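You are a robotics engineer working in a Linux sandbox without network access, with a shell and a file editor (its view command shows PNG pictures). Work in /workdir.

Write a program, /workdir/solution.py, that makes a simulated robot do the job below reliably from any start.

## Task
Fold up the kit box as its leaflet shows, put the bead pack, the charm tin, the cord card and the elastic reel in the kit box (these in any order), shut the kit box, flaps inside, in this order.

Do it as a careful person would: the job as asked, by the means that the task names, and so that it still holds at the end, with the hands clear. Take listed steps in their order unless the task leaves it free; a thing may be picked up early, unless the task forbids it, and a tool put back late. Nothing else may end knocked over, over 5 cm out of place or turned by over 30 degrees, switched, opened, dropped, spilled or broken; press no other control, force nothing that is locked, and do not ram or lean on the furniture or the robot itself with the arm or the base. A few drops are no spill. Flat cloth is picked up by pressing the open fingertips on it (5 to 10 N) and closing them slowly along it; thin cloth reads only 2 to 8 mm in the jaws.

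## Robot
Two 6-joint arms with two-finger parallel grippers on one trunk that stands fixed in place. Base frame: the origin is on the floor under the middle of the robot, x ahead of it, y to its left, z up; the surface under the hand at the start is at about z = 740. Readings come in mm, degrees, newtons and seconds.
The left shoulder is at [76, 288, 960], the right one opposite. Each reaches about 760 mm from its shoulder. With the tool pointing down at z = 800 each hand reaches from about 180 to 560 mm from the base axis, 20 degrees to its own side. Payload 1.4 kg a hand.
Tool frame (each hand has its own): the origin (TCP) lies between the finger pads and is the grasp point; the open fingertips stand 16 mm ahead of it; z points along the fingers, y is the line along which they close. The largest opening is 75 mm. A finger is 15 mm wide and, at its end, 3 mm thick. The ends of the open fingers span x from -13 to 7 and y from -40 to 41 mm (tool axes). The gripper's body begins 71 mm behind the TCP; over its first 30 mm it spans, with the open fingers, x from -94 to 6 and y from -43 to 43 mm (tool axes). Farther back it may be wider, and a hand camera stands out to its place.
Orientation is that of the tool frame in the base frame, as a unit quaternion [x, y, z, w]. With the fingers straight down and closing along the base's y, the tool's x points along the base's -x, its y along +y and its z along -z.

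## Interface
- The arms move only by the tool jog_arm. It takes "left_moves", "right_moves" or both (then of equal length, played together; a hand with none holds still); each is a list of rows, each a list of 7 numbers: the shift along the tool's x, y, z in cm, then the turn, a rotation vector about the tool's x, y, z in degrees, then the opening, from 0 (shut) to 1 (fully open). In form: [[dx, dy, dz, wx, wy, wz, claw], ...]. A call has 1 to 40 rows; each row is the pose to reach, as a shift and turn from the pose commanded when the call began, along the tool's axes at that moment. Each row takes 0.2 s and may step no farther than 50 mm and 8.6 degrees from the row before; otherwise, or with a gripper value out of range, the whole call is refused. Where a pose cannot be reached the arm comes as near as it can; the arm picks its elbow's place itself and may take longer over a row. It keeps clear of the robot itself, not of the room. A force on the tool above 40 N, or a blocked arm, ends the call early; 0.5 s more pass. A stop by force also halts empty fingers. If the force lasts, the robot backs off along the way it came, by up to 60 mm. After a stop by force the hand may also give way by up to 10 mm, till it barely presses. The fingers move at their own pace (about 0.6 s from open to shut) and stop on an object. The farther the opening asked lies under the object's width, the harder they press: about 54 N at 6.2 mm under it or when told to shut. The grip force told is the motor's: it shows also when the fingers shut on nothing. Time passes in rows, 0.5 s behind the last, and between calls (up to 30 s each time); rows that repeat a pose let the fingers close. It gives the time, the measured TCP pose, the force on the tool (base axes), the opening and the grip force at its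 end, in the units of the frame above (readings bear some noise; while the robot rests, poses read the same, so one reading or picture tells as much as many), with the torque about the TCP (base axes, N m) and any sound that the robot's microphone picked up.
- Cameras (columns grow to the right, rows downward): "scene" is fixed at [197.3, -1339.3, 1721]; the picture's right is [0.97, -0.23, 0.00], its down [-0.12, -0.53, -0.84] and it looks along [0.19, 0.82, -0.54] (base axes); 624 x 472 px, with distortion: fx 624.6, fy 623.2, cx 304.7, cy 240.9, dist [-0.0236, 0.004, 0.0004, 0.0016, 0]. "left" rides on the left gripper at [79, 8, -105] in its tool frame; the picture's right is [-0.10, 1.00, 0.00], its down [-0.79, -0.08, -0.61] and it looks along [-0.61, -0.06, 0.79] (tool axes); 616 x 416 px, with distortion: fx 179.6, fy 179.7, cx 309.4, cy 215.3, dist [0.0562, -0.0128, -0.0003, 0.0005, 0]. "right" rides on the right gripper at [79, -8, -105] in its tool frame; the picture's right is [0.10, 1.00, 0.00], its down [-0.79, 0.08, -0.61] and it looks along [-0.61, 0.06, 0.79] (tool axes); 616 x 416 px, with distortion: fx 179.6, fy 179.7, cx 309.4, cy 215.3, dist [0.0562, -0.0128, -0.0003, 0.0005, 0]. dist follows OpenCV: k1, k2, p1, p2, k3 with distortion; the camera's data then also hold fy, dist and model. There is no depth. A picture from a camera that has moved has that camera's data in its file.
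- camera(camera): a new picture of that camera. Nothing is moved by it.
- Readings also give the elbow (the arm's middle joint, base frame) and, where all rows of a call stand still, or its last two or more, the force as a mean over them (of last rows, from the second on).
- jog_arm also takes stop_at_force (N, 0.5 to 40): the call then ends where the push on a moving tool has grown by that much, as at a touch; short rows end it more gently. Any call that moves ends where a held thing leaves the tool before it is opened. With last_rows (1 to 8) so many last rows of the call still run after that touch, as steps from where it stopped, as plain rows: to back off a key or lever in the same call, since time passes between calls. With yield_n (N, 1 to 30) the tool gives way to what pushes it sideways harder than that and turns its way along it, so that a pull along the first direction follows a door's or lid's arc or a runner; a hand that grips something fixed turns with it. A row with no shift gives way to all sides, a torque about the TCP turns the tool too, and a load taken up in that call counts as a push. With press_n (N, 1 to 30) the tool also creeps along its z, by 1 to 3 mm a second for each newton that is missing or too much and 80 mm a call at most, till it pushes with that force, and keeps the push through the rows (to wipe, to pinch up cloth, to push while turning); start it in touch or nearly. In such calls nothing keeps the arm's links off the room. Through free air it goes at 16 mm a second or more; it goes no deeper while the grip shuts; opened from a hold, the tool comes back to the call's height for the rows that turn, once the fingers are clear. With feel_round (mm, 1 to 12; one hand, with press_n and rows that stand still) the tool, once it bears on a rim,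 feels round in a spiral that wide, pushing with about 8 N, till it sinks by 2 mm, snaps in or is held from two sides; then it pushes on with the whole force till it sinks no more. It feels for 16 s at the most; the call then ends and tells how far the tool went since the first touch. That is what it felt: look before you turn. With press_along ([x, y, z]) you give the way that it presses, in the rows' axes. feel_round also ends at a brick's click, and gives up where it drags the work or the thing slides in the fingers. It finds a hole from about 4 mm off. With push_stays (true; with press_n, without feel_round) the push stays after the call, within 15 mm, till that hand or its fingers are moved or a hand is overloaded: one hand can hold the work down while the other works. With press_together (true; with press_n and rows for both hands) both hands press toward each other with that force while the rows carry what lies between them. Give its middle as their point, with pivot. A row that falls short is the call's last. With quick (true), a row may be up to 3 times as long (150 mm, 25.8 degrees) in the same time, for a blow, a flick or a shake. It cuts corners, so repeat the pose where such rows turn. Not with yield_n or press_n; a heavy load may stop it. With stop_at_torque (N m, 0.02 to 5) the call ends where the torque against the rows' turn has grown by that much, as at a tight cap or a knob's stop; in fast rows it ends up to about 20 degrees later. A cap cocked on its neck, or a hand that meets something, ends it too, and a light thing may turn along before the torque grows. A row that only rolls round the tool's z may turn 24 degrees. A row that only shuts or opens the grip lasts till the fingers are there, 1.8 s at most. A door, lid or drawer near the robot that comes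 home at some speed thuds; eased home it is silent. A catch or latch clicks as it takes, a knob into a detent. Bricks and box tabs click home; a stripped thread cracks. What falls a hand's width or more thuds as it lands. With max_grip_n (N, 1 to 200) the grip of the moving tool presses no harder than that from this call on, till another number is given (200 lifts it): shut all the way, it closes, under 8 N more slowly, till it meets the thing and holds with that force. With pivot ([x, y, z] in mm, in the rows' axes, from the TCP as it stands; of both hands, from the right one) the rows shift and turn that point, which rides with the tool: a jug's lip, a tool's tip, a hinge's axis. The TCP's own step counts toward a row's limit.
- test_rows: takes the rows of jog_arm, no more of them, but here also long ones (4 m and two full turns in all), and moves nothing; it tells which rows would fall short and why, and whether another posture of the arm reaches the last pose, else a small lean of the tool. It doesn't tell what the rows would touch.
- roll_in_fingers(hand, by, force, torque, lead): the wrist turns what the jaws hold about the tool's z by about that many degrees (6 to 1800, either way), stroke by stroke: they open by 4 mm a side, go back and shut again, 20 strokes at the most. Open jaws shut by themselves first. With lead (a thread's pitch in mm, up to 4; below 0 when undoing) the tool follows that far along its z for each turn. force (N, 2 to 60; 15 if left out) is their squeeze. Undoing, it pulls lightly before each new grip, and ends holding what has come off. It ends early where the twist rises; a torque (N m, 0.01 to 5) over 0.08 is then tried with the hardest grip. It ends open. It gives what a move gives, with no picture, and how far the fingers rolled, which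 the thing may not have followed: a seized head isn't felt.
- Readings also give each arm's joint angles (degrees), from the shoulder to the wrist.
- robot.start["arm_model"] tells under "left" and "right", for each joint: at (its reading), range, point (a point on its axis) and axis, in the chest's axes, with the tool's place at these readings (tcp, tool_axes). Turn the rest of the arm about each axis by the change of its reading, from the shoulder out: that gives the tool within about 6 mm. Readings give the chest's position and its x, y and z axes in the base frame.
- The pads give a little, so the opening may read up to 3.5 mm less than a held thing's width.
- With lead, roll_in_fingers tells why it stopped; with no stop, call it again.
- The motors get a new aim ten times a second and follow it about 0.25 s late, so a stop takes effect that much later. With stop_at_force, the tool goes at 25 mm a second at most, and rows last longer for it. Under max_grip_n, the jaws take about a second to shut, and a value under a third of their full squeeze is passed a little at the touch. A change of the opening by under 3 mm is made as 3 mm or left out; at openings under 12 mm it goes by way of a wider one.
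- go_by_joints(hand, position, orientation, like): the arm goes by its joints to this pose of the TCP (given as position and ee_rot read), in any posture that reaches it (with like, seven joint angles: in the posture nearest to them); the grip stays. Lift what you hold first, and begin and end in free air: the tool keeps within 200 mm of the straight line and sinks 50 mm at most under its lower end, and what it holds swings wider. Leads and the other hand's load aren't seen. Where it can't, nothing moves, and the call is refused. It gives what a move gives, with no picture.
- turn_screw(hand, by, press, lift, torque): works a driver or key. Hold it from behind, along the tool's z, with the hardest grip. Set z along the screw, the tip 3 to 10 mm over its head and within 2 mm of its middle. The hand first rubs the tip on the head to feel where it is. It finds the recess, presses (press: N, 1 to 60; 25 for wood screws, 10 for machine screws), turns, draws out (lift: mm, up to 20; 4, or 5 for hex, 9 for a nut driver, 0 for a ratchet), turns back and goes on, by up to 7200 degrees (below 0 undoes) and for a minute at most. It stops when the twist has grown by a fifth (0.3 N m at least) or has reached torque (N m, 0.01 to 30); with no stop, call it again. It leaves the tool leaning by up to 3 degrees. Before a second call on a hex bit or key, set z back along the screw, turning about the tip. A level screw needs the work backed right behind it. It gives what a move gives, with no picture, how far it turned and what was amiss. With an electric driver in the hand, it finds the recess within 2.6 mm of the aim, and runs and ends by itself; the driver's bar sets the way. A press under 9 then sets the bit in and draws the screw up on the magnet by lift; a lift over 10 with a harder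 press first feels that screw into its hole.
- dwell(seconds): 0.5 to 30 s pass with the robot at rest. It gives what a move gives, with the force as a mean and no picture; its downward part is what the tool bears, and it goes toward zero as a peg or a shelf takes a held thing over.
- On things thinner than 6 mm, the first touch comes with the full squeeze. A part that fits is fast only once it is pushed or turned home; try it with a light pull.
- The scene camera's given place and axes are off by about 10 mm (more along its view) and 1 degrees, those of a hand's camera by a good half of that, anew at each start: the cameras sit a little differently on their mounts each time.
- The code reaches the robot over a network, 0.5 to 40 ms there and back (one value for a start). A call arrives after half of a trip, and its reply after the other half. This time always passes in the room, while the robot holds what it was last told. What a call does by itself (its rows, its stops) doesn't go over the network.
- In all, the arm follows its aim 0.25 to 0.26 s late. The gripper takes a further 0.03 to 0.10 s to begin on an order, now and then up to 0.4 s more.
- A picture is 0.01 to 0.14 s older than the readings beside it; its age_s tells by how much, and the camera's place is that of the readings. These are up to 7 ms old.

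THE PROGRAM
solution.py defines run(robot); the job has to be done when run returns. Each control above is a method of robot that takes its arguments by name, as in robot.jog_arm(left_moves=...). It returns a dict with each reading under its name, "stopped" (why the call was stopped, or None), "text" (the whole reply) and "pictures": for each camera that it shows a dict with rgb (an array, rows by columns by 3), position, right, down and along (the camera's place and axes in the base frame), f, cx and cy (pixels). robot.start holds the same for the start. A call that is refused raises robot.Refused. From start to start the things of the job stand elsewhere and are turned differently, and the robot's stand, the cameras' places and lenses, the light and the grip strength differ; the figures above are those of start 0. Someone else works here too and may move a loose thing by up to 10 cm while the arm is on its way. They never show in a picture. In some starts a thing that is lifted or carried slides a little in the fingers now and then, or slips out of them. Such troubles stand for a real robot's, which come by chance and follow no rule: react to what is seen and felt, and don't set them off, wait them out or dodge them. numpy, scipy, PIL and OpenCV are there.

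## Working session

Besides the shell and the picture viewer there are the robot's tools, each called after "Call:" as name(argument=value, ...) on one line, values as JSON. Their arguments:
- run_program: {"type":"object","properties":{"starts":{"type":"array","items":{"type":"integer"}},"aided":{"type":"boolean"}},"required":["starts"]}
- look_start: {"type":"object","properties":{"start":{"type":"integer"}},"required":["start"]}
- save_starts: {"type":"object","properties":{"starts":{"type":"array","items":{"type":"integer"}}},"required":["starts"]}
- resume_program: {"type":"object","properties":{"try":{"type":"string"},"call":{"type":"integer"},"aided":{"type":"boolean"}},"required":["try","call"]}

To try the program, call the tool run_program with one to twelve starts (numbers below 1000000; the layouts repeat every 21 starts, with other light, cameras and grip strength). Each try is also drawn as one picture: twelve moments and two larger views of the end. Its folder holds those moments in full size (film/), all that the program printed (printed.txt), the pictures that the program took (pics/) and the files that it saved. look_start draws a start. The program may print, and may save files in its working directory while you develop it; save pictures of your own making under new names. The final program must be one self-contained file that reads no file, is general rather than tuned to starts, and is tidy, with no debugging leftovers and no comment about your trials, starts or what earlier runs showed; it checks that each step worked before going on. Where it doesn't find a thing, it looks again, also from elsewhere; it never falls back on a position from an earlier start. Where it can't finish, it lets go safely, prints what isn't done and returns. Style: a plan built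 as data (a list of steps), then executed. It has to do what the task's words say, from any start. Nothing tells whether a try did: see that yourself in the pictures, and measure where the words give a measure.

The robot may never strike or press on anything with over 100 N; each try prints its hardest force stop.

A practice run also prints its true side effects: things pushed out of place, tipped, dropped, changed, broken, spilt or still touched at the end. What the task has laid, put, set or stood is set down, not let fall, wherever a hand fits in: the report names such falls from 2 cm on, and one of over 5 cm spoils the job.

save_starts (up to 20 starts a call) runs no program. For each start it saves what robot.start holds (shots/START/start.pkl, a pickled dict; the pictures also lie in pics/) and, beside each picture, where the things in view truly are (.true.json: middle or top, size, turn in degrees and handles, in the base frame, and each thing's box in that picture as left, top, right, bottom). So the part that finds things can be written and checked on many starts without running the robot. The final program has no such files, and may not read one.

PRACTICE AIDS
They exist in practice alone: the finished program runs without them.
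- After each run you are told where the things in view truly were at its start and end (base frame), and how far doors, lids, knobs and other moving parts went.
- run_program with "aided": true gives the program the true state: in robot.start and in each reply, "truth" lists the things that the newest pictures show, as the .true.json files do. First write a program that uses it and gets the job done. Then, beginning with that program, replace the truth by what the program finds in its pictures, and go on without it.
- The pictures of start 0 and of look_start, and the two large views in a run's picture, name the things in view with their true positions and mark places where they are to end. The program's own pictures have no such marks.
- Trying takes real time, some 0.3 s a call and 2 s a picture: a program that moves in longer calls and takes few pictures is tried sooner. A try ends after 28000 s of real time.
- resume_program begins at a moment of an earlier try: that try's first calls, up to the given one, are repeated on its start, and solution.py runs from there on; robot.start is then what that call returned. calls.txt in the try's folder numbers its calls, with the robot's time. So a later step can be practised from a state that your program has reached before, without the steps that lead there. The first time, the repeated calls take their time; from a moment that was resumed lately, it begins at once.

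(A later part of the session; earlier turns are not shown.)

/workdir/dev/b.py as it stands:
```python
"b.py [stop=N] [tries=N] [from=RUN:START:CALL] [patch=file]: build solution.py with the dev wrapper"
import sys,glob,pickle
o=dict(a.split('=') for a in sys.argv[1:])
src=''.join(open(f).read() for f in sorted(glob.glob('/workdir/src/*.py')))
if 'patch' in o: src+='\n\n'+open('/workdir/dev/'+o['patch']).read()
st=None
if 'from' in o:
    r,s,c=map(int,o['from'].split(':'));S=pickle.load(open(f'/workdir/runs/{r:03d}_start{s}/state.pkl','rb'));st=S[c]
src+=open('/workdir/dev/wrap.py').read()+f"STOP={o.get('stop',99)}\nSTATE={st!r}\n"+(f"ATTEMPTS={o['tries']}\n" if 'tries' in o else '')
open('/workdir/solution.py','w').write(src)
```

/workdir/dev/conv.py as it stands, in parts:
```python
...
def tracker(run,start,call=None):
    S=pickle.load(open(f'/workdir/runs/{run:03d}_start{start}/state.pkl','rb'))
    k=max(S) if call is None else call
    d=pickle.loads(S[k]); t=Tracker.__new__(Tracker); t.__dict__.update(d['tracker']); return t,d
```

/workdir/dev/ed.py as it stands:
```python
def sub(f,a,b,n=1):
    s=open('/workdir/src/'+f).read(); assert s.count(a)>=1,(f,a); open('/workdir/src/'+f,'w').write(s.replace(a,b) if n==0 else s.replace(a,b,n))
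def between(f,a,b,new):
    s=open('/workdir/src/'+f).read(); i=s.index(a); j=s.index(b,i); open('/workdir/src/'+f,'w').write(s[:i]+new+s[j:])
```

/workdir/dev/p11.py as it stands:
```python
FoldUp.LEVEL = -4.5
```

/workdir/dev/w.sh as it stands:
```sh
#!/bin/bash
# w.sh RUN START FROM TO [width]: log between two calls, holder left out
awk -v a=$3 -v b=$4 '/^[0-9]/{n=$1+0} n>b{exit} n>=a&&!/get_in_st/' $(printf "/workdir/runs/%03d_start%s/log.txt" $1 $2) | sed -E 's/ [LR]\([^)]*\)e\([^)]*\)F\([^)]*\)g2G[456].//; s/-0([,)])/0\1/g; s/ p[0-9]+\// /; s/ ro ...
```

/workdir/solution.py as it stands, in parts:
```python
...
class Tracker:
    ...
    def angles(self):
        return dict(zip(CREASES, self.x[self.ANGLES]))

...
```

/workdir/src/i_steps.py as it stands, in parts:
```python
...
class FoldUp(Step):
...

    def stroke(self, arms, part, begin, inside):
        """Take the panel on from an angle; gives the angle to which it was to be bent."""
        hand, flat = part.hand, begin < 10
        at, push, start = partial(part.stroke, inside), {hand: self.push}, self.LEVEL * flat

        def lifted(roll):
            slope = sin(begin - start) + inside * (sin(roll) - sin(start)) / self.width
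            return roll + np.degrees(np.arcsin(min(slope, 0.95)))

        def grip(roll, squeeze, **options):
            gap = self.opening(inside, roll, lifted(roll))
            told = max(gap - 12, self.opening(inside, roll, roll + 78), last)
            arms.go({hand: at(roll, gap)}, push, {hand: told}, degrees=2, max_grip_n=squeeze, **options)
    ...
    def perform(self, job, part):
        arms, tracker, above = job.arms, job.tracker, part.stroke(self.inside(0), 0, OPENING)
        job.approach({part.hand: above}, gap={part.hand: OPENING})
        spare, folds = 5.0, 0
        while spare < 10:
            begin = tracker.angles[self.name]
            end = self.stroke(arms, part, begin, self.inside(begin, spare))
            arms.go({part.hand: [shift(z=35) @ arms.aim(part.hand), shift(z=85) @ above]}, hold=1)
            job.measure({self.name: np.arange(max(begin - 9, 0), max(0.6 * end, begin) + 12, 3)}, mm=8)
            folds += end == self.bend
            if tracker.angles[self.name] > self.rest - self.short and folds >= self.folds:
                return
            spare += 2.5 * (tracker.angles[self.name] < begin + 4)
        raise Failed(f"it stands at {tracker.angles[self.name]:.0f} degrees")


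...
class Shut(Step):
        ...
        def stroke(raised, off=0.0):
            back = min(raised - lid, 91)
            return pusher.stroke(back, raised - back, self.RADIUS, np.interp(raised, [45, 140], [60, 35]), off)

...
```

Call:
resume_program(try="087_start310", call=80, aided=true)

```text
start 310: the program ran to its end; ended at 290 s after 124 calls; force stops 0; side effects: none; picture: runs/106_start310/film.png
truly, at the start (base frame, mm): kit box middle [449.0, 259.0, 741.0], turned -117.0 degrees; bead pack middle [537.0, -15.0, 754.0], turned 113.0 degrees; kit box inside top [450.0, 258.0, 743.0], turned -117.0 degrees; charm tin middle [473.0, -42.0, 754.0], turned 113.0 degrees; cord card middle [404.0, -72.0, 754.0], turned 113.0 degrees; elastic reel middle [335.0, -102.0, 754.0], turned 113.0 degrees; kit box right front ear middle [317.0, 194.0, 741.0], turned to -0.0 degrees (shut 90.0, open 0.0); beige goods board middle [436.0, -58.0, 743.0], turned 113.0 degrees; kit box right side middle [395.0, 154.0, 741.0], turned to 0.0 degrees (shut 90.0, open 0.0); kit box front wall middle [372.0, 298.0, 741.0], turned to -0.0 degrees (shut 90.0, open 0.0); kit box wall top middle [350.0, 309.0, 741.0], turned to -0.0 degrees (shut 90.0, open 0.0); kit box inner wall middle [328.0, 320.0, 741.0], turned to 0.0 degrees (shut 90.0, open 0.0); kit box right back ear middle [471.0, 115.0, 741.0], turned to 0.0 degrees (shut 90.0, open 0.0); kit box back wall middle [525.0, 220.0, 741.0], turned to -0.0 degrees (shut 90.0, open 0.0); kit box left front ear middle [424.0, 404.0, 741.0], turned to -0.0 degrees (shut 90.0, open 0.0); kit box left side middle [502.0, 364.0, 741.0], turned to 0.0 degrees (shut 90.0, open 0.0)
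truly, at the end (base frame, mm): kit box middle [394.0, 306.0, 742.0], turned -117.0 degrees; bead pack middle [537.0, -15.0, 754.0], turned 113.0 degrees; kit box inside top [396.0, 305.0, 743.0], turned -117.0 degrees; charm tin middle [473.0, -42.0, 754.0], turned 113.0 degrees; cord card middle [404.0, -72.0, 754.0], turned 113.0 degrees; elastic reel middle [335.0, -102.0, 754.0], turned 113.0 degrees; kit box right side middle [350.0, 217.0, 763.0], turned to 82.0 degrees (shut 90.0, open 0.0); kit box right back ear middle [425.0, 178.0, 763.0], turned to -1.1 degrees (shut 90.0, open 0.0); kit box right front ear middle [271.0, 256.0, 763.0], turned to -1.2 degrees (shut 90.0, open 0.0); kit box back wall middle [471.0, 267.0, 742.0], turned to 0.0 degrees (shut 90.0, open 0.0); kit box right lid wing middle [497.0, 133.0, 742.0], turned to 0.0 degrees (shut 90.0, open 0.0); kit box front wall middle [317.0, 344.0, 742.0], turned to 0.0 degrees (shut 90.0, open 0.0); kit box wall top middle [295.0, 355.0, 742.0], turned to -0.0 degrees (shut 90.0, open 0.0); kit box lid middle [543.0, 231.0, 742.0], turned to -0.0 degrees (shut 90.0, open 0.0); kit box inner wall middle [273.0, 366.0, 742.0], turned to -0.0 degrees (shut 90.0, open 0.0); kit box left side middle [439.0, 395.0, 763.0], turned to 82.0 degrees (shut 90.0, open 0.0)
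truly, parts that move: kit box right front ear turns from 90 (shut) to 0 (open) degrees: -0 at the start, -7.6 to 0.2 on the way, -1.2 at the end; kit box right side turns from 90 (shut) to 0 (open) degrees: 0 at the start, 0 to 138 on the way, 82 at the end; kit box front wall turns from 90 (shut) to 0 (open) degrees: -0 at the start, -0 to 0.2 on the way, 0 at the end; kit box wall top turns from 90 (shut) to 0 (open) degrees: -0 at the start, -0 to -0 on the way, -0 at the end; kit box inner wall turns from 90 (shut) to 0 (open) degrees: 0 at the start, 0 to 0 on the way, -0 at the end; kit box right back ear turns from 90 (shut) to 0 (open) degrees: 0 at the start, -7.6 to 0.1 on the way, -1.1 at the end; kit box back wall turns from 90 (shut) to 0 (open) degrees: -0 at the start, -0.2 to -0 on the way, 0 at the end; kit box left front ear turns from 90 (shut) to 0 (open) degrees: -0 at the start, -9.2 to -0 on the way, -1 at the end
fold up the right side: it stands at 3 degrees
```

```bash
cd /workdir; bash dev/w.sh 106 310 10 124 150 | grep "grip\|scanned\|team\|FAIL" | head -40;  bash dev/w.sh 87 310 112 187 150 | grep "grip\|scanned\|team\|FAIL" | head -30
```

```text
85 pinch/grip L(-98,10,19)e(-2,0,0)g2G55 LS=90
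   team@90 [('l', ['right side', 0, 7, -1])] margin 9
97 stroke/grip L(113,-4,0)e(8,-4,0)F(-3,0,-21)g59G5
98 stroke/grip L(113,-4,1)e(8,-4,0)F(-3,0,-21)g59G4
99 stroke/grip L(103,-4,8)e(0,-4,-3)F(-3,0,-21)g55 box(-6,-1,-1;-1;t0)
100 stroke/grip L(99,-4,14)e(1,-4,-4)F(-3,0,-21)g55 box(-6,-1,-1;-1;t0)
   scanned RS=3(0)
109 stroke/grip L(113,-3,0)e(7,-3,0)F(-3,0,-21)g60G4 box(3,-1,-1;0;t0)
110 stroke/grip L(114,-3,0)e(8,-3,0)F(-3,0,-21)g57G6 box(3,-1,-1;0;t0)
111 stroke/grip L(114,-3,0)e(8,-3,0)F(-3,0,-21)g57G6 box(3,-1,-1;0;t0)
112 stroke/grip L(103,-3,7)e(-1,-3,-3)F(-3,0,-21)g53 box(-6,-1,-1;-1;t0)
113 stroke/grip L(99,-4,13)e(0,-4,-4)F(-3,0,-21)g52 box(-6,-1,-1;-1;t0)
   scanned RS=3(0)
   FAILED it stands at 3 degrees
   scanned RS=3(0)
   team@125 [('l', ['right side', -25, 7, -1])] margin 9
112 stroke/grip L(92,-5,13)e(-8,-5,-4)F(-3,0,-21)g56 box(-7,-1,-1;-1;t0)
   scanned RS=3(0)
   FAILED it stands at 3 degrees
   scanned RS=3(0)
   team@123 [('l', ['right side', -25, 7, -1])] margin 8
129 stroke/grip L(107,21,1)e(3,-4,0)F(-3,0,-21)g70G12
130 stroke/grip L(107,21,1)e(3,-4,0)F(-3,0,-21)g70G12
131 stroke/grip L(95,20,8)e(-8,-5,-3)F(-3,0,-21)g57 box(-4,-1,-1;-0;t0)
132 stroke/grip L(92,20,13)e(-6,-5,-4)F(-3,0,-21)g56 box(-4,-1,-1;-0;t0)
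   scanned RS=3(1)
141 stroke/grip L(110,22,1)e(4,-3,-1)F(-3,0,-21)g67G10 box(3,0,-1;-0;t0)
142 stroke/grip L(110,22,1)e(4,-3,-1)F(-3,0,-21)g67G9 box(3,0,-1;-0;t0)
143 stroke/grip L(106,22,9)e(2,-3,-2)F(-3,0,-21)g65G9 RS=23
144 stroke/grip L(103,21,15)e(4,-4,-2)F(-3,0,-21)g56G7 RS=44
   scanned RS=12(18)
153 stroke/grip L(105,21,0)e(0,-4,-3)F(-3,0,-21)g65G15
154 stroke/grip L(105,20,0)e(0,-5,-3)F(-3,0,-21)g65G14
155 stroke/grip L(102,21,8)e(-1,-4,-3)F(-3,0,-21)g60G9 RS=40
156 stroke/grip L(98,20,13)e(-1,-5,-4)F(-3,0,-21)g53 RS=61
   scanned RS=21(28)
165 stroke/grip L(99,22,0)e(-4,-3,-3)F(-3,0,-21)g56G4 RS=43
166 stroke/grip L(98,22,0)e(-5,-3,-3)F(-3,0,-21)g55
167 stroke/grip L(95,22,6)e(-5,-3,-4)F(-3,0,-21)g52 RS=62
168 stroke/grip L(91,22,12)e(-4,-3,-4)F(-3,0,-21)g50 RS=76
   scanned RS=42(38)
177 stroke/grip L(91,22,0)e(-4,-3,-3)F(-3,0,-21)g56 RS=56
178 stroke/grip L(91,22,0)e(-4,-3,-3)F(-3,0,-21)g56
179 stroke/grip L(83,21,5)e(-6,-4,-4)F(-3,0,-21)g44 RS=85
180 stroke/grip L(78,21,9)e(-3,-4,-4)F(-3,0,-21)g40 RS=101
```

```bash
cd /workdir && echo "FoldUp.LEVEL = -0.5" > dev/p11.py && python3 dev/b.py stop=2 from=87:310:80 patch=p11.py
```

```text
(no output)
```

Call:
resume_program(try="087_start310", call=80, aided=true)

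```text
start 310: the program ran to its end; ended at 255 s after 96 calls; force stops 0; side effects: none; picture: runs/107_start310/film.png
truly, at the start (base frame, mm): kit box middle [449.0, 259.0, 741.0], turned -117.0 degrees; bead pack middle [537.0, -15.0, 754.0], turned 113.0 degrees; kit box inside top [450.0, 258.0, 743.0], turned -117.0 degrees; charm tin middle [473.0, -42.0, 754.0], turned 113.0 degrees; cord card middle [404.0, -72.0, 754.0], turned 113.0 degrees; elastic reel middle [335.0, -102.0, 754.0], turned 113.0 degrees; kit box right front ear middle [317.0, 194.0, 741.0], turned to -0.0 degrees (shut 90.0, open 0.0); beige goods board middle [436.0, -58.0, 743.0], turned 113.0 degrees; kit box right side middle [395.0, 154.0, 741.0], turned to 0.0 degrees (shut 90.0, open 0.0); kit box front wall middle [372.0, 298.0, 741.0], turned to -0.0 degrees (shut 90.0, open 0.0); kit box wall top middle [350.0, 309.0, 741.0], turned to -0.0 degrees (shut 90.0, open 0.0); kit box inner wall middle [328.0, 320.0, 741.0], turned to 0.0 degrees (shut 90.0, open 0.0); kit box right back ear middle [471.0, 115.0, 741.0], turned to 0.0 degrees (shut 90.0, open 0.0); kit box back wall middle [525.0, 220.0, 741.0], turned to -0.0 degrees (shut 90.0, open 0.0); kit box left front ear middle [424.0, 404.0, 741.0], turned to -0.0 degrees (shut 90.0, open 0.0); kit box left side middle [502.0, 364.0, 741.0], turned to 0.0 degrees (shut 90.0, open 0.0)
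truly, at the end (base frame, mm): kit box middle [371.0, 286.0, 742.0], turned -115.0 degrees; bead pack middle [537.0, -15.0, 754.0], turned 113.0 degrees; kit box inside top [373.0, 285.0, 743.0], turned -115.0 degrees; charm tin middle [473.0, -42.0, 754.0], turned 113.0 degrees; cord card middle [404.0, -72.0, 754.0], turned 113.0 degrees; elastic reel middle [335.0, -102.0, 754.0], turned 113.0 degrees; kit box right side middle [329.0, 196.0, 763.0], turned to 83.2 degrees (shut 90.0, open 0.0); kit box right back ear middle [406.0, 160.0, 763.0], turned to -0.7 degrees (shut 90.0, open 0.0); kit box right front ear middle [250.0, 233.0, 763.0], turned to -0.8 degrees (shut 90.0, open 0.0); kit box back wall middle [449.0, 249.0, 742.0], turned to 0.0 degrees (shut 90.0, open 0.0); kit box right lid wing middle [479.0, 117.0, 742.0], turned to 0.1 degrees (shut 90.0, open 0.0); kit box front wall middle [293.0, 322.0, 742.0], turned to 0.0 degrees (shut 90.0, open 0.0); kit box wall top middle [271.0, 333.0, 742.0], turned to -0.0 degrees (shut 90.0, open 0.0); kit box lid middle [522.0, 215.0, 742.0], turned to -0.0 degrees (shut 90.0, open 0.0); kit box inner wall middle [249.0, 343.0, 742.0], turned to -0.0 degrees (shut 90.0, open 0.0); kit box left side middle [413.0, 376.0, 763.0], turned to 82.1 degrees (shut 90.0, open 0.0)
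truly, parts that move: kit box right front ear turns from 90 (shut) to 0 (open) degrees: -0 at the start, -11.5 to 0.1 on the way, -0.8 at the end; kit box right side turns from 90 (shut) to 0 (open) degrees: 0 at the start, 0 to 139.8 on the way, 83.2 at the end; kit box front wall turns from 90 (shut) to 0 (open) degrees: -0 at the start, -0 to 0.1 on the way, 0 at the end; kit box wall top turns from 90 (shut) to 0 (open) degrees: -0 at the start, -0 to -0 on the way, -0 at the end; kit box inner wall turns from 90 (shut) to 0 (open) degrees: 0 at the start, 0 to 0 on the way, -0 at the end; kit box right back ear turns from 90 (shut) to 0 (open) degrees: 0 at the start, -11.5 to 0.2 on the way, -0.7 at the end; kit box back wall turns from 90 (shut) to 0 (open) degrees: -0 at the start, -0.1 to -0 on the way, 0 at the end; kit box left front ear turns from 90 (shut) to 0 (open) degrees: -0 at the start, -1 to -0 on the way, -1 at the end
fold up the right side: it stands at 3 degrees
```

```bash
cd /workdir; bash dev/w.sh 107 310 10 160 150 | grep "grip\|scanned\|team\|FAIL" | head -24; python3 dev/b.py stop=10 from=105:344:298 patch=p11.py
```

```text
85 pinch/grip L(-98,9,19)e(-2,-1,0)g2G56 LS=90 box(-3,0,0;0;t0)
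   team@90 [('l', ['right side', 0, 7, -1])] margin 9
97 stroke/grip L(106,-6,1)e(1,-6,-2)F(-3,0,-21)g70G11
98 stroke/grip L(106,-6,1)e(1,-6,-2)F(-3,0,-21)g70G11
99 stroke/grip L(96,-5,8)e(-7,-5,-3)F(-3,0,-21)g58
100 stroke/grip L(92,-5,14)e(-6,-5,-4)F(-3,0,-21)g57
   scanned RS=3(0)
109 stroke/grip L(106,-4,1)e(0,-4,-2)F(-3,0,-21)g68G16
110 stroke/grip L(106,-4,1)e(0,-4,-2)F(-3,0,-21)g68G15
111 stroke/grip L(97,-3,7)e(-8,-3,-3)F(-3,0,-21)g55
112 stroke/grip L(93,-4,13)e(-7,-4,-4)F(-3,0,-21)g54
   scanned RS=3(0)
   FAILED it stands at 3 degrees
   scanned RS=3(0)
   team@123 [('l', ['right side', -25, 7, -1])] margin 8
129 stroke/grip L(106,21,1)e(2,-4,-2)F(-3,0,-21)g69G10
130 stroke/grip L(106,21,1)e(2,-4,-2)F(-3,0,-21)g69G10
131 stroke/grip L(101,21,9)e(-2,-4,-2)F(-3,0,-21)g67G9 RS=20
132 stroke/grip L(97,20,15)e(-1,-5,-2)F(-3,0,-21)g60G7 RS=42
   scanned RS=12(16)
141 stroke/grip L(103,22,1)e(0,-3,-2)F(-3,0,-21)g68G15
142 stroke/grip L(103,22,1)e(0,-3,-2)F(-3,0,-21)g68G15
143 stroke/grip L(100,22,8)e(-1,-3,-2)F(-3,0,-21)g64G9 RS=38
144 stroke/grip L(96,21,14)e(0,-4,-3)F(-3,0,-21)g55 RS=60
```

Call:
resume_program(try="105_start344", call=298, aided=true)

```text
start 344: the program ran to its end; ended at 691 s after 124 calls; force stops 0; side effects: none; picture: runs/108_start344/film.png
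truly, at the start (base frame, mm): kit box middle [482.0, 84.0, 741.0], turned -111.0 degrees; bead pack middle [452.0, -125.0, 754.0], turned -101.0 degrees; kit box inside top [484.0, 84.0, 743.0], turned -111.0 degrees; charm tin middle [521.0, -138.0, 754.0], turned -101.0 degrees; cord card middle [594.0, -153.0, 754.0], turned -101.0 degrees; elastic reel middle [668.0, -167.0, 754.0], turned -101.0 degrees; kit box inner wall middle [357.0, 134.0, 741.0], turned to 0.0 degrees (shut 90.0, open 0.0); kit box wall top middle [379.0, 125.0, 741.0], turned to -0.0 degrees (shut 90.0, open 0.0); kit box front wall middle [402.0, 116.0, 741.0], turned to -0.0 degrees (shut 90.0, open 0.0); kit box right front ear middle [358.0, 6.0, 741.0], turned to -0.0 degrees (shut 90.0, open 0.0); kit box left front ear middle [443.0, 226.0, 741.0], turned to -0.0 degrees (shut 90.0, open 0.0); kit box right side middle [439.0, -26.0, 741.0], turned to 0.0 degrees (shut 90.0, open 0.0); beige goods board middle [560.0, -146.0, 743.0], turned -101.0 degrees; kit box right back ear middle [519.0, -56.0, 741.0], turned to 0.0 degrees (shut 90.0, open 0.0); kit box left side middle [525.0, 195.0, 741.0], turned to 0.0 degrees (shut 90.0, open 0.0); kit box back wall middle [562.0, 53.0, 741.0], turned to -0.0 degrees (shut 90.0, open 0.0)
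truly, at the end (base frame, mm): kit box middle [381.0, 352.0, 742.0], turned -116.0 degrees; bead pack middle [452.0, -125.0, 754.0], turned -101.0 degrees; kit box inside top [382.0, 352.0, 743.0], turned -116.0 degrees; charm tin middle [521.0, -139.0, 754.0], turned -101.0 degrees; cord card middle [594.0, -153.0, 754.0], turned -101.0 degrees; elastic reel middle [668.0, -168.0, 754.0], turned -101.0 degrees; kit box right lid wing middle [492.0, 197.0, 757.0], turned to 98.1 degrees (shut 90.0, open 0.0); kit box lid middle [530.0, 278.0, 741.0], turned to 0.0 degrees (shut 90.0, open 0.0); kit box lid flap middle [591.0, 248.0, 756.0], turned to 56.2 degrees (shut 90.0, open 0.0); kit box right back ear middle [403.0, 260.0, 763.0], turned to 89.0 degrees (shut 90.0, open 0.0); kit box back wall middle [458.0, 314.0, 742.0], turned to -0.0 degrees (shut 90.0, open 0.0); kit box right side middle [338.0, 265.0, 763.0], turned to 88.6 degrees (shut 90.0, open 0.0); kit box left lid wing middle [572.0, 358.0, 757.0], turned to 98.0 degrees (shut 90.0, open 0.0); kit box left back ear middle [468.0, 390.0, 763.0], turned to 89.1 degrees (shut 90.0, open 0.0); kit box wall top middle [326.0, 380.0, 785.0], turned to 80.1 degrees (shut 90.0, open 0.0); kit box inner wall middle [329.0, 378.0, 765.0], turned to 98.8 degrees (shut 90.0, open 0.0)
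truly, parts that move: kit box inner wall turns from 90 (shut) to 0 (open) degrees: 0 at the start, 0 to 110.5 on the way, 98.8 at the end; kit box wall top turns from 90 (shut) to 0 (open) degrees: -0 at the start, -0 to 98 on the way, 80.1 at the end; kit box front wall turns from 90 (shut) to 0 (open) degrees: -0 at the start, -0 to 91.5 on the way, 89.4 at the end; kit box right front ear turns from 90 (shut) to 0 (open) degrees: -0 at the start, -9.7 to 165 on the way, 89.5 at the end; kit box left front ear turns from 90 (shut) to 0 (open) degrees: -0 at the start, -17.1 to 165 on the way, 89.5 at the end; kit box right side turns from 90 (shut) to 0 (open) degrees: 0 at the start, 0 to 139 on the way, 88.6 at the end; kit box right back ear turns from 90 (shut) to 0 (open) degrees: 0 at the start, -9.7 to 172 on the way, 89 at the end; kit box left side turns from 90 (shut) to 0 (open) degrees: 0 at the start, 0 to 142 on the way, 89.8 at the end
```

```bash
cd /workdir; bash dev/w.sh 108 344 1 500 150 | grep "grip\|scanned\|team\|FAIL" | head -24;  grep "scanned\|FAIL\|^==" runs/108_start344/log.txt | tr '\n' ' ' | cut -c1-600; grep -n "APEX\|^def attitude\|^def reach" -A3 src/a_geometry.py | head -50
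```

```text
304 stroke/grip L(-89,177,5)e(2,-3,2)F(3,0,-21)g66G14
305 stroke/grip L(-89,177,5)e(2,-3,2)F(3,0,-21)g66G14
306 stroke/grip L(-88,177,12)e(2,-3,1)F(3,0,-21)g64G12 lw=26
307 stroke/grip L(-80,177,18)e(4,-3,1)F(3,0,-21)g53 lw=14
   scanned lw=9(14)
321 stroke/grip L(-89,177,4)e(1,-3,1)F(3,0,-21)g68G8
322 stroke/grip L(-89,177,4)e(2,-3,1)F(3,0,-21)g68G9
323 stroke/grip L(-87,177,12)e(1,-3,1)F(3,0,-21)g63G10 lw=40
324 stroke/grip L(-80,177,17)e(1,-3,1)F(3,0,-21)g51 lw=75
   scanned lw=36(37)
333 stroke/grip L(-81,179,5)e(4,-1,2)F(3,0,-21)g61G2 lw=46
334 stroke/grip L(-80,179,5)e(5,-1,2)F(3,0,-21)g59G3 lw=50
335 stroke/grip L(-80,179,5)e(5,-1,2)F(3,0,-21)g59G2
336 stroke/grip L(-74,179,11)e(4,-1,1)F(3,0,-21)g49 lw=81
337 stroke/grip L(-70,179,16)e(1,-1,2)F(3,0,-21)g45 lw=98
   scanned lw=96(96)
348 stroke/grip L(-74,179,5)e(2,-1,2)F(3,0,-21)g50
349 stroke/grip L(-74,179,5)e(2,-1,2)F(3,0,-21)g50
350 stroke/grip L(-73,179,11)e(2,-1,2)F(3,0,-21)g49
351 stroke/grip L(-68,179,16)e(3,-1,2)F(3,0,-21)g45 lw=99
   scanned lw=96(98)
363 pinch/grip L(-98,5,17)e(-1,-5,-2)g2G52
== 8 fold up the left wing @298 471s real 0s    scanned lw=9(14)    scanned lw=36(37)    scanned lw=96(96)    scanned lw=96(98) == 9 fold up the right wing @358 576s real 173s    scanned rw=9(8)    scanned rw=33(33)    scanned rw=99(98)    scanned rw=99(98) == 10 raise the lid @422 691s real 351s == end @422 691s real 351s {'iw': 98.8, 'wt': 80.1, 'fw': 89.4, 'rfe': 89.5, 'lfe': 89.5, 'RS': 88.6, 'rbe': 89.0, 'LS': 89.8, 'bw': -0.0, 'lbe': 89.1, 'rw': 98.1, 'lw': 98.0, 'lid': 0.0, 'flap': 56.2} 
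125:APEX = np.array([6.5, 0.0, 15.5])       # the point of the shut fingers, in the tool frame
126-OPENING = 75.0
127-
128-
--
211:def attitude(toward, lean, pitch=0.0, side=1):
212-    """A downward tool whose jaws close along the bearing `toward` and which leans that way.
213-
214-    The camera sits to the left of that bearing (side 1) or to its right (-1),
--
226:def reach(point, R, across=0.0):
227-    """The tool pose that brings the fingers' point, or one beside it along the jaws, to a point."""
228:    return pose(R, np.asarray(point, float) - R @ (APEX + across * Y))
229-
230-
231-def tip_of(T):
232:    return apply(T, APEX)
233-
234-
```

```bash
cd /workdir && cat > /tmp/e.py <<'E'
import sys;sys.path.insert(0,'dev')
from ed import *
sub('i_steps.py','''    def stroke(self, arms, part, begin, inside):
        """Take the panel on from an angle; gives the angle to which it was to be bent."""
        hand, flat = part.hand, begin < 10
        at, push, start = partial(part.stroke, inside), {hand: self.push}, self.LEVEL * flat
''','''    def stroke(self, arms, part, begin, misses):
        """Take the panel on from an angle; gives the angle to which it was to be bent.

        After a miss the outer finger starts farther out, and drags less on the mat.
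        """
        hand, flat, inside = part.hand, begin < 10, self.inside(begin, 5 + 2.5 * misses)
        at, push, start = partial(part.stroke, inside), {hand: self.push}, (self.LEVEL + 1.8 * misses) * flat
''')
sub('i_steps.py','''        spare, folds = 5.0, 0
        while spare < 10:''','''        misses = folds = 0
        while misses < 2:''')
sub('i_steps.py','''self.stroke(arms, part, begin, self.inside(begin, spare))''','''self.stroke(arms, part, begin, misses)''')
sub('i_steps.py','''            spare += 2.5 * (tracker.angles[self.name] < begin + 4)''','''            misses += tracker.angles[self.name] < begin + 4''')
E
python3 /tmp/e.py && python3 dev/lint.py; cat src/*.py > solution.py; python3 -c "
import importlib.util as u;s=u.spec_from_file_location('s','solution.py');m=u.module_from_spec(s);s.loader.exec_module(m);print('ok',len(m.PLAN))"; mkdir -p dev/bak/src109 && cp src/*.py dev/bak/src109/; diff -r dev/bak/src104 src
```

```text
unused in teams job
undefined set()
blank-line oddities [] 2360 lines
ok 16
diff -r dev/bak/src104/e_scene.py src/e_scene.py
48c48
<     "cord card": Thing(62, 32, 17, 46, lambda r, b: (r > 0.24) & (b < -0.07) & (r + b > 0.1), (43, -23)),
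---
>     "cord card": Thing(62, 32, 17, 46, lambda r, b: (r > 0.22) & (b < 0.01) & (r + b > 0.1), (43, -23)),
diff -r dev/bak/src104/i_steps.py src/i_steps.py
31c31,32
<     edge up.  Each such stroke leaves the panel steeper, till the jaws can shut and so fold it over.
---
>     edge up.  Each such stroke leaves the panel steeper, till the jaws can shut and so fold it over.  The first such
>     fold may push the hand aside, so a panel whose angle is critical gets a second one.
35,36c36,37
<     def __init__(self, name, bend, rest, short, alongs):
<         self.name, self.bend, self.rest, self.short, self.alongs = name, bend, rest, short, alongs
---
>     def __init__(self, name, bend, rest, short, alongs, folds=1):
>         self.name, self.bend, self.rest, self.short, self.alongs, self.folds = name, bend, rest, short, alongs, folds
57,60c58,64
<     def stroke(self, arms, part, begin, inside):
<         """Take the panel on from an angle; gives the angle to which it was to be bent."""
<         hand, flat = part.hand, begin < 10
<         at, push, start = partial(part.stroke, inside), {hand: self.push}, self.LEVEL * flat
---
>     def stroke(self, arms, part, begin, misses):
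>         """Take the panel on from an angle; gives the angle to which it was to be bent.
> 
>         After a miss the outer finger starts farther out, and drags less on the mat.
>         """
>         hand, flat, inside = part.hand, begin < 10, self.inside(begin, 5 + 2.5 * misses)
>         at, push, start = partial(part.stroke, inside), {hand: self.push}, (self.LEVEL + 1.8 * misses) * flat
93,94c97,98
<         spare = 5.0
<         while spare < 10:
---
>         misses = folds = 0
>         while misses < 2:
96c100
<             end = self.stroke(arms, part, begin, self.inside(begin, spare))
---
>             end = self.stroke(arms, part, begin, misses)
99c103,104
<             if tracker.angles[self.name] > self.rest - self.short:
---
>             folds += end == self.bend
>             if tracker.angles[self.name] > self.rest - self.short and folds >= self.folds:
101c106
<             spare += 2.5 * (tracker.angles[self.name] < begin + 4)
---
>             misses += tracker.angles[self.name] < begin + 4
371a377
>     stayed = False      # after a miss it was found at the same place, so it may be glare that hides it from close by
424a431,432
>         goods = job.table.goods
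>         before = goods.get(self.name, np.full(3, np.inf))
427c435,436
<         x, y, _ = apply(inverse(job.arms.frame), [*job.table.goods[self.name][:2], TABLE])
---
>         self.stayed = norm((goods[self.name] - before)[:2]) < 15
>         x, y, _ = apply(inverse(job.arms.frame), [*goods[self.name][:2], TABLE])
430c439
<             del job.table.goods[self.name]
---
>             del goods[self.name]
463c472
<         if not (seen_from(85, 60, 130) and (seen_from(42, 60) or seen_from(85, 60, 130))):
---
>         if not (seen_from(85, 60, 130) and (seen_from(42, 60) or seen_from(85, 60, 130)) or self.stayed):
633c642
<     FoldUp("left wing", 167, 98, 6, (0, -12, 12)), FoldUp("right wing", 167, 98, 6, (0, -12, 12)),
---
>     FoldUp("left wing", 167, 98, 6, (0, -12, 12), folds=2), FoldUp("right wing", 167, 98, 6, (0, -12, 12), folds=2),
```

Call:
run_program(starts=[350,351,352,353,354,355,356,357,358,359,360,361], aided=false)

```text
start 350: the program ran to its end; ended at 1154 s after 741 calls; force stops 0; side effects: none; picture: runs/109_start350/film.png
truly, at the start (base frame, mm): kit box middle [441.0, 53.0, 741.0], turned 6.0 degrees; bead pack middle [613.0, -202.0, 754.0], turned 93.0 degrees; kit box inside top [441.0, 54.0, 743.0], turned 6.0 degrees; charm tin middle [543.0, -206.0, 754.0], turned 93.0 degrees; cord card middle [468.0, -210.0, 754.0], turned 93.0 degrees; elastic reel middle [393.0, -215.0, 754.0], turned 93.0 degrees; kit box left side middle [323.0, 40.0, 741.0], turned to 0.0 degrees (shut 90.0, open 0.0); kit box left back ear middle [315.0, 125.0, 741.0], turned to 0.0 degrees (shut 90.0, open 0.0); kit box left front ear middle [333.0, -47.0, 741.0], turned to -0.0 degrees (shut 90.0, open 0.0); beige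 goods board middle [503.0, -208.0, 743.0], turned 93.0 degrees; kit box inner wall middle [455.0, -82.0, 741.0], turned to 0.0 degrees (shut 90.0, open 0.0); kit box wall top middle [452.0, -58.0, 741.0], turned to -0.0 degrees (shut 90.0, open 0.0); kit box left lid wing middle [316.0, 209.0, 741.0], turned to 0.0 degrees (shut 90.0, open 0.0); kit box back wall middle [432.0, 138.0, 741.0], turned to -0.0 degrees (shut 90.0, open 0.0); kit box front wall middle [450.0, -33.0, 741.0], turned to -0.0 degrees (shut 90.0, open 0.0); kit box lid middle [423.0, 218.0, 741.0], turned to -0.0 degrees (shut 90.0, open 0.0)
truly, at the end (base frame, mm): kit box middle [464.0, 30.0, 741.0], turned -28.0 degrees; kit box lid middle [468.0, 36.0, 790.0], turned to 88.0 degrees (shut 90.0, open 0.0); kit box wall top middle [435.0, -24.0, 785.0], turned to 85.6 degrees (shut 90.0, open 0.0); kit box lid flap middle [439.0, -17.0, 778.0], turned to 89.9 degrees (shut 90.0, open 0.0); kit box left lid wing middle [387.0, 75.0, 775.0], turned to 97.9 degrees (shut 90.0, open 0.0); kit box front wall middle [434.0, -27.0, 763.0], turned to 89.3 degrees (shut 90.0, open 0.0); kit box inner wall middle [437.0, -21.0, 764.0], turned to 93.4 degrees (shut 90.0, open 0.0); kit box back wall middle [495.0, 87.0, 763.0], turned to 86.6 degrees (shut 90.0, open 0.0); kit box left back ear middle [430.0, 118.0, 763.0], turned to 89.3 degrees (shut 90.0, open 0.0); kit box left side middle [379.0, 75.0, 763.0], turned to 89.4 degrees (shut 90.0, open 0.0); kit box left front ear middle [374.0, 9.0, 763.0], turned to 89.5 degrees (shut 90.0, open 0.0); kit box right side middle [549.0, -16.0, 763.0], turned to 89.4 degrees (shut 90.0, open 0.0); beige goods board middle [503.0, -208.0, 743.0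], turned 93.0 degrees; box leaflet middle [878.0, 57.0, 873.0], turned -74.0 degrees
truly, parts that move: kit box left side turns from 90 (shut) to 0 (open) degrees: 0 at the start, 0 to 138.6 on the way, 89.4 at the end; kit box left back ear turns from 90 (shut) to 0 (open) degrees: 0 at the start, -8.8 to 172 on the way, 89.3 at the end; kit box left front ear turns from 90 (shut) to 0 (open) degrees: -0 at the start, -8.8 to 163.5 on the way, 89.5 at the end; kit box inner wall turns from 90 (shut) to 0 (open) degrees: 0 at the start, 0 to 108.4 on the way, 93.4 at the end; kit box wall top turns from 90 (shut) to 0 (open) degrees: -0 at the start, -0 to 97.3 on the way, 85.6 at the end; kit box left lid wing turns from 90 (shut) to 0 (open) degrees: 0 at the start, 0 to 165 on the way, 97.9 at the end; kit box back wall turns from 90 (shut) to 0 (open) degrees: -0 at the start, -0.3 to 90.8 on the way, 86.6 at the end; kit box front wall turns from 90 (shut) to 0 (open) degrees: -0 at the start, -0 to 90.9 on the way, 89.3 at the end
shut the box: stopped in row 2 (right hand): the arm was blocked; the commanded pose is now the measured one
shut the box: stopped in row 2 (right hand): the arm was blocked; the commanded pose is now the measured one
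shut the box: the flap does not go in
shut the box: the flap does not go in
shut the box: the flap does not go in
Giving up: 5 tries did not do it. Not done: shut the box.

start 351: the program ran to its end; ended at 920 s after 534 calls; force stops 1, the hardest at 40 N; side effects: none; picture: runs/109_start351/film.png
truly, at the start (base frame, mm): kit box middle [427.0, 132.0, 741.0], turned 17.0 degrees; bead pack middle [628.0, -192.0, 754.0], turned 95.0 degrees; kit box inside top [427.0, 133.0, 743.0], turned 17.0 degrees; charm tin middle [558.0, -198.0, 754.0], turned 95.0 degrees; cord card middle [484.0, -205.0, 754.0], turned 95.0 degrees; elastic reel middle [409.0, -211.0, 754.0], turned 95.0 degrees; kit box left side middle [314.0, 97.0, 741.0], turned to 0.0 degrees (shut 90.0, open 0.0); kit box left front ear middle [340.0, 13.0, 741.0], turned to -0.0 degrees (shut 90.0, open 0.0); kit box left back ear middle [290.0, 178.0, 741.0], turned to 0.0 degrees (shut 90.0, open 0.0); kit box front wall middle [453.0, 50.0, 741.0], turned to -0.0 degrees (shut 90.0, open 0.0); kit box wall top middle [460.0, 26.0, 741.0], turned to -0.0 degrees (shut 90.0, open 0.0); beige goods board middle [519.0, -202.0, 743.0], turned 95.0 degrees; kit box inner wall middle [467.0, 3.0, 741.0], turned to -0.0 degrees (shut 90.0, open 0.0); kit box back wall middle [402.0, 214.0, 741.0], turned to -0.0 degrees (shut 90.0, open 0.0); kit box left lid wing middle [274.0, 262.0, 741.0], turned to 0.0 degrees (shut 90.0, open 0.0); kit box lid middle [378.0, 291.0, 741.0], turned to -0.0 degrees (shut 90.0, open 0.0)
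truly, at the end (base frame, mm): kit box middle [511.0, -5.0, 741.0], turned -16.0 degrees; kit box inside top [511.0, -4.0, 743.0], turned -16.0 degrees; kit box lid middle [513.0, 1.0, 782.0], turned to 94.9 degrees (shut 90.0, open 0.0); kit box wall top middle [494.0, -64.0, 785.0], turned to 84.5 degrees (shut 90.0, open 0.0); kit box front wall middle [493.0, -67.0, 763.0], turned to 89.3 degrees (shut 90.0, open 0.0); kit box inner wall middle [495.0, -60.0, 764.0], turned to 94.5 degrees (shut 90.0, open 0.0); kit box lid flap middle [496.0, -56.0, 763.0], turned to 84.6 degrees (shut 90.0, open 0.0); kit box back wall middle [528.0, 57.0, 763.0], turned to 87.3 degrees (shut 90.0, open 0.0); kit box left lid wing middle [426.0, 24.0, 766.0], turned to 98.4 degrees (shut 90.0, open 0.0); kit box left back ear middle [458.0, 73.0, 763.0], turned to 89.3 degrees (shut 90.0, open 0.0); kit box left side middle [418.0, 21.0, 763.0], turned to 89.7 degrees (shut 90.0, open 0.0); kit box right side middle [604.0, -32.0, 763.0], turned to 89.8 degrees (shut 90.0, open 0.0); beige goods board middle [519.0, -202.0, 743.0], turned 95.0 degrees; box leaflet middle [838.0, 118.0, 873.0], turned -79.0 degrees
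truly, parts that move: kit box left side turns from 90 (shut) to 0 (open) degrees: 0 at the start, 0 to 142.4 on the way, 89.7 at the end; kit box left front ear turns from 90 (shut) to 0 (open) degrees: -0 at the start, -18.2 to 164.5 on the way, 89.5 at the end; kit box left back ear turns from 90 (shut) to 0 (open) degrees: 0 at the start, -18.2 to 170.8 on the way, 89.3 at the end; kit box front wall turns from 90 (shut) to 0 (open) degrees: -0 at the start, -0 to 90.8 on the way, 89.3 at the end; kit box wall top turns from 90 (shut) to 0 (open) degrees: -0 at the start, -0 to 98.6 on the way, 84.5 at the end; kit box inner wall turns from 90 (shut) to 0 (open) degrees: -0 at the start, -0 to 109.7 on the way, 94.5 at the end; kit box back wall turns from 90 (shut) to 0 (open) degrees: -0 at the start, -0.3 to 90.6 on the way, 87.3 at the end; kit box left lid wing turns from 90 (shut) to 0 (open) degrees: 0 at the start, 0 to 165.6 on the way, 98.4 at the end

start 352: the program ran to its end; ended at 1034 s after 647 calls; force stops 0; side effects: none; picture: runs/109_start352/film.png
truly, at the start (base frame, mm): kit box middle [449.0, 259.0, 741.0], turned -117.0 degrees; bead pack middle [537.0, -15.0, 754.0], turned 113.0 degrees; kit box inside top [450.0, 258.0, 743.0], turned -117.0 degrees; charm tin middle [473.0, -42.0, 754.0], turned 113.0 degrees; cord card middle [404.0, -72.0, 754.0], turned 113.0 degrees; elastic reel middle [335.0, -102.0, 754.0], turned 113.0 degrees; kit box right front ear middle [317.0, 194.0, 741.0], turned to -0.0 degrees (shut 90.0, open 0.0); kit box right side middle [395.0, 154.0, 741.0], turned to 0.0 degrees (shut 90.0, open 0.0); kit box wall top middle [350.0, 309.0, 741.0], turned to -0.0 degrees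 (shut 90.0, open 0.0); kit box inner wall middle [328.0, 320.0, 741.0], turned to 0.0 degrees (shut 90.0, open 0.0); kit box front wall middle [372.0, 298.0, 741.0], turned to -0.0 degrees (shut 90.0, open 0.0); kit box right back ear middle [471.0, 115.0, 741.0], turned to 0.0 degrees (shut 90.0, open 0.0); kit box back wall middle [525.0, 220.0, 741.0], turned to -0.0 degrees (shut 90.0, open 0.0); kit box left front ear middle [424.0, 404.0, 741.0], turned to -0.0 degrees (shut 90.0, open 0.0); kit box left side middle [502.0, 364.0, 741.0], turned to 0.0 degrees (shut 90.0, open 0.0); kit box right lid wing middle [550.0, 86.0, 741.0], turned to 0.0 degrees (shut 90.0, open 0.0)
truly, at the end (base frame, mm): kit box inside top [376.0, 172.0, 743.0], turned -17.0 degrees; kit box lid middle [378.0, 177.0, 781.0], turned to 95.8 degrees (shut 90.0, open 0.0); kit box wall top middle [358.0, 112.0, 785.0], turned to 83.2 degrees (shut 90.0, open 0.0); kit box front wall middle [357.0, 109.0, 763.0], turned to 89.3 degrees (shut 90.0, open 0.0); kit box inner wall middle [359.0, 115.0, 764.0], turned to 95.8 degrees (shut 90.0, open 0.0); kit box back wall middle [395.0, 232.0, 763.0], turned to 87.3 degrees (shut 90.0, open 0.0); kit box lid flap middle [360.0, 120.0, 761.0], turned to 83.7 degrees (shut 90.0, open 0.0); kit box left lid wing middle [291.0, 201.0, 765.0], turned to 97.6 degrees (shut 90.0, open 0.0); kit box left front ear middle [291.0, 132.0, 763.0], turned to 89.5 degrees (shut 90.0, open 0.0); kit box left side middle [283.0, 199.0, 763.0], turned to 89.8 degrees (shut 90.0, open 0.0); kit box right side middle [468.0, 142.0, 763.0], turned to 89.7 degrees (shut 90.0, open 0.0); beige goods board middle [436.0, -58.0, 743.0], turned 113.0 degrees
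truly, parts that move: kit box right front ear turns from 90 (shut) to 0 (open) degrees: -0 at the start, -14.9 to 165.8 on the way, 89.5 at the end; kit box right side turns from 90 (shut) to 0 (open) degrees: 0 at the start, 0 to 141.5 on the way, 89.7 at the end; kit box wall top turns from 90 (shut) to 0 (open) degrees: -0 at the start, -0 to 98.3 on the way, 83.2 at the end; kit box inner wall turns from 90 (shut) to 0 (open) degrees: 0 at the start, 0 to 105.4 on the way, 95.8 at the end; kit box front wall turns from 90 (shut) to 0 (open) degrees: -0 at the start, -0 to 91 on the way, 89.3 at the end; kit box right back ear turns from 90 (shut) to 0 (open) degrees: 0 at the start, -14.9 to 169 on the way, 89.4 at the end; kit box back wall turns from 90 (shut) to 0 (open) degrees: -0 at the start, -0.4 to 90.6 on the way, 87.3 at the end; kit box left front ear turns from 90 (shut) to 0 (open) degrees: -0 at the start, -12 to 164.7 on the way, 89.5 at the end

start 353: the program ran to its end; ended at 1031 s after 603 calls; force stops 0; side effects: none; picture: runs/109_start353/film.png
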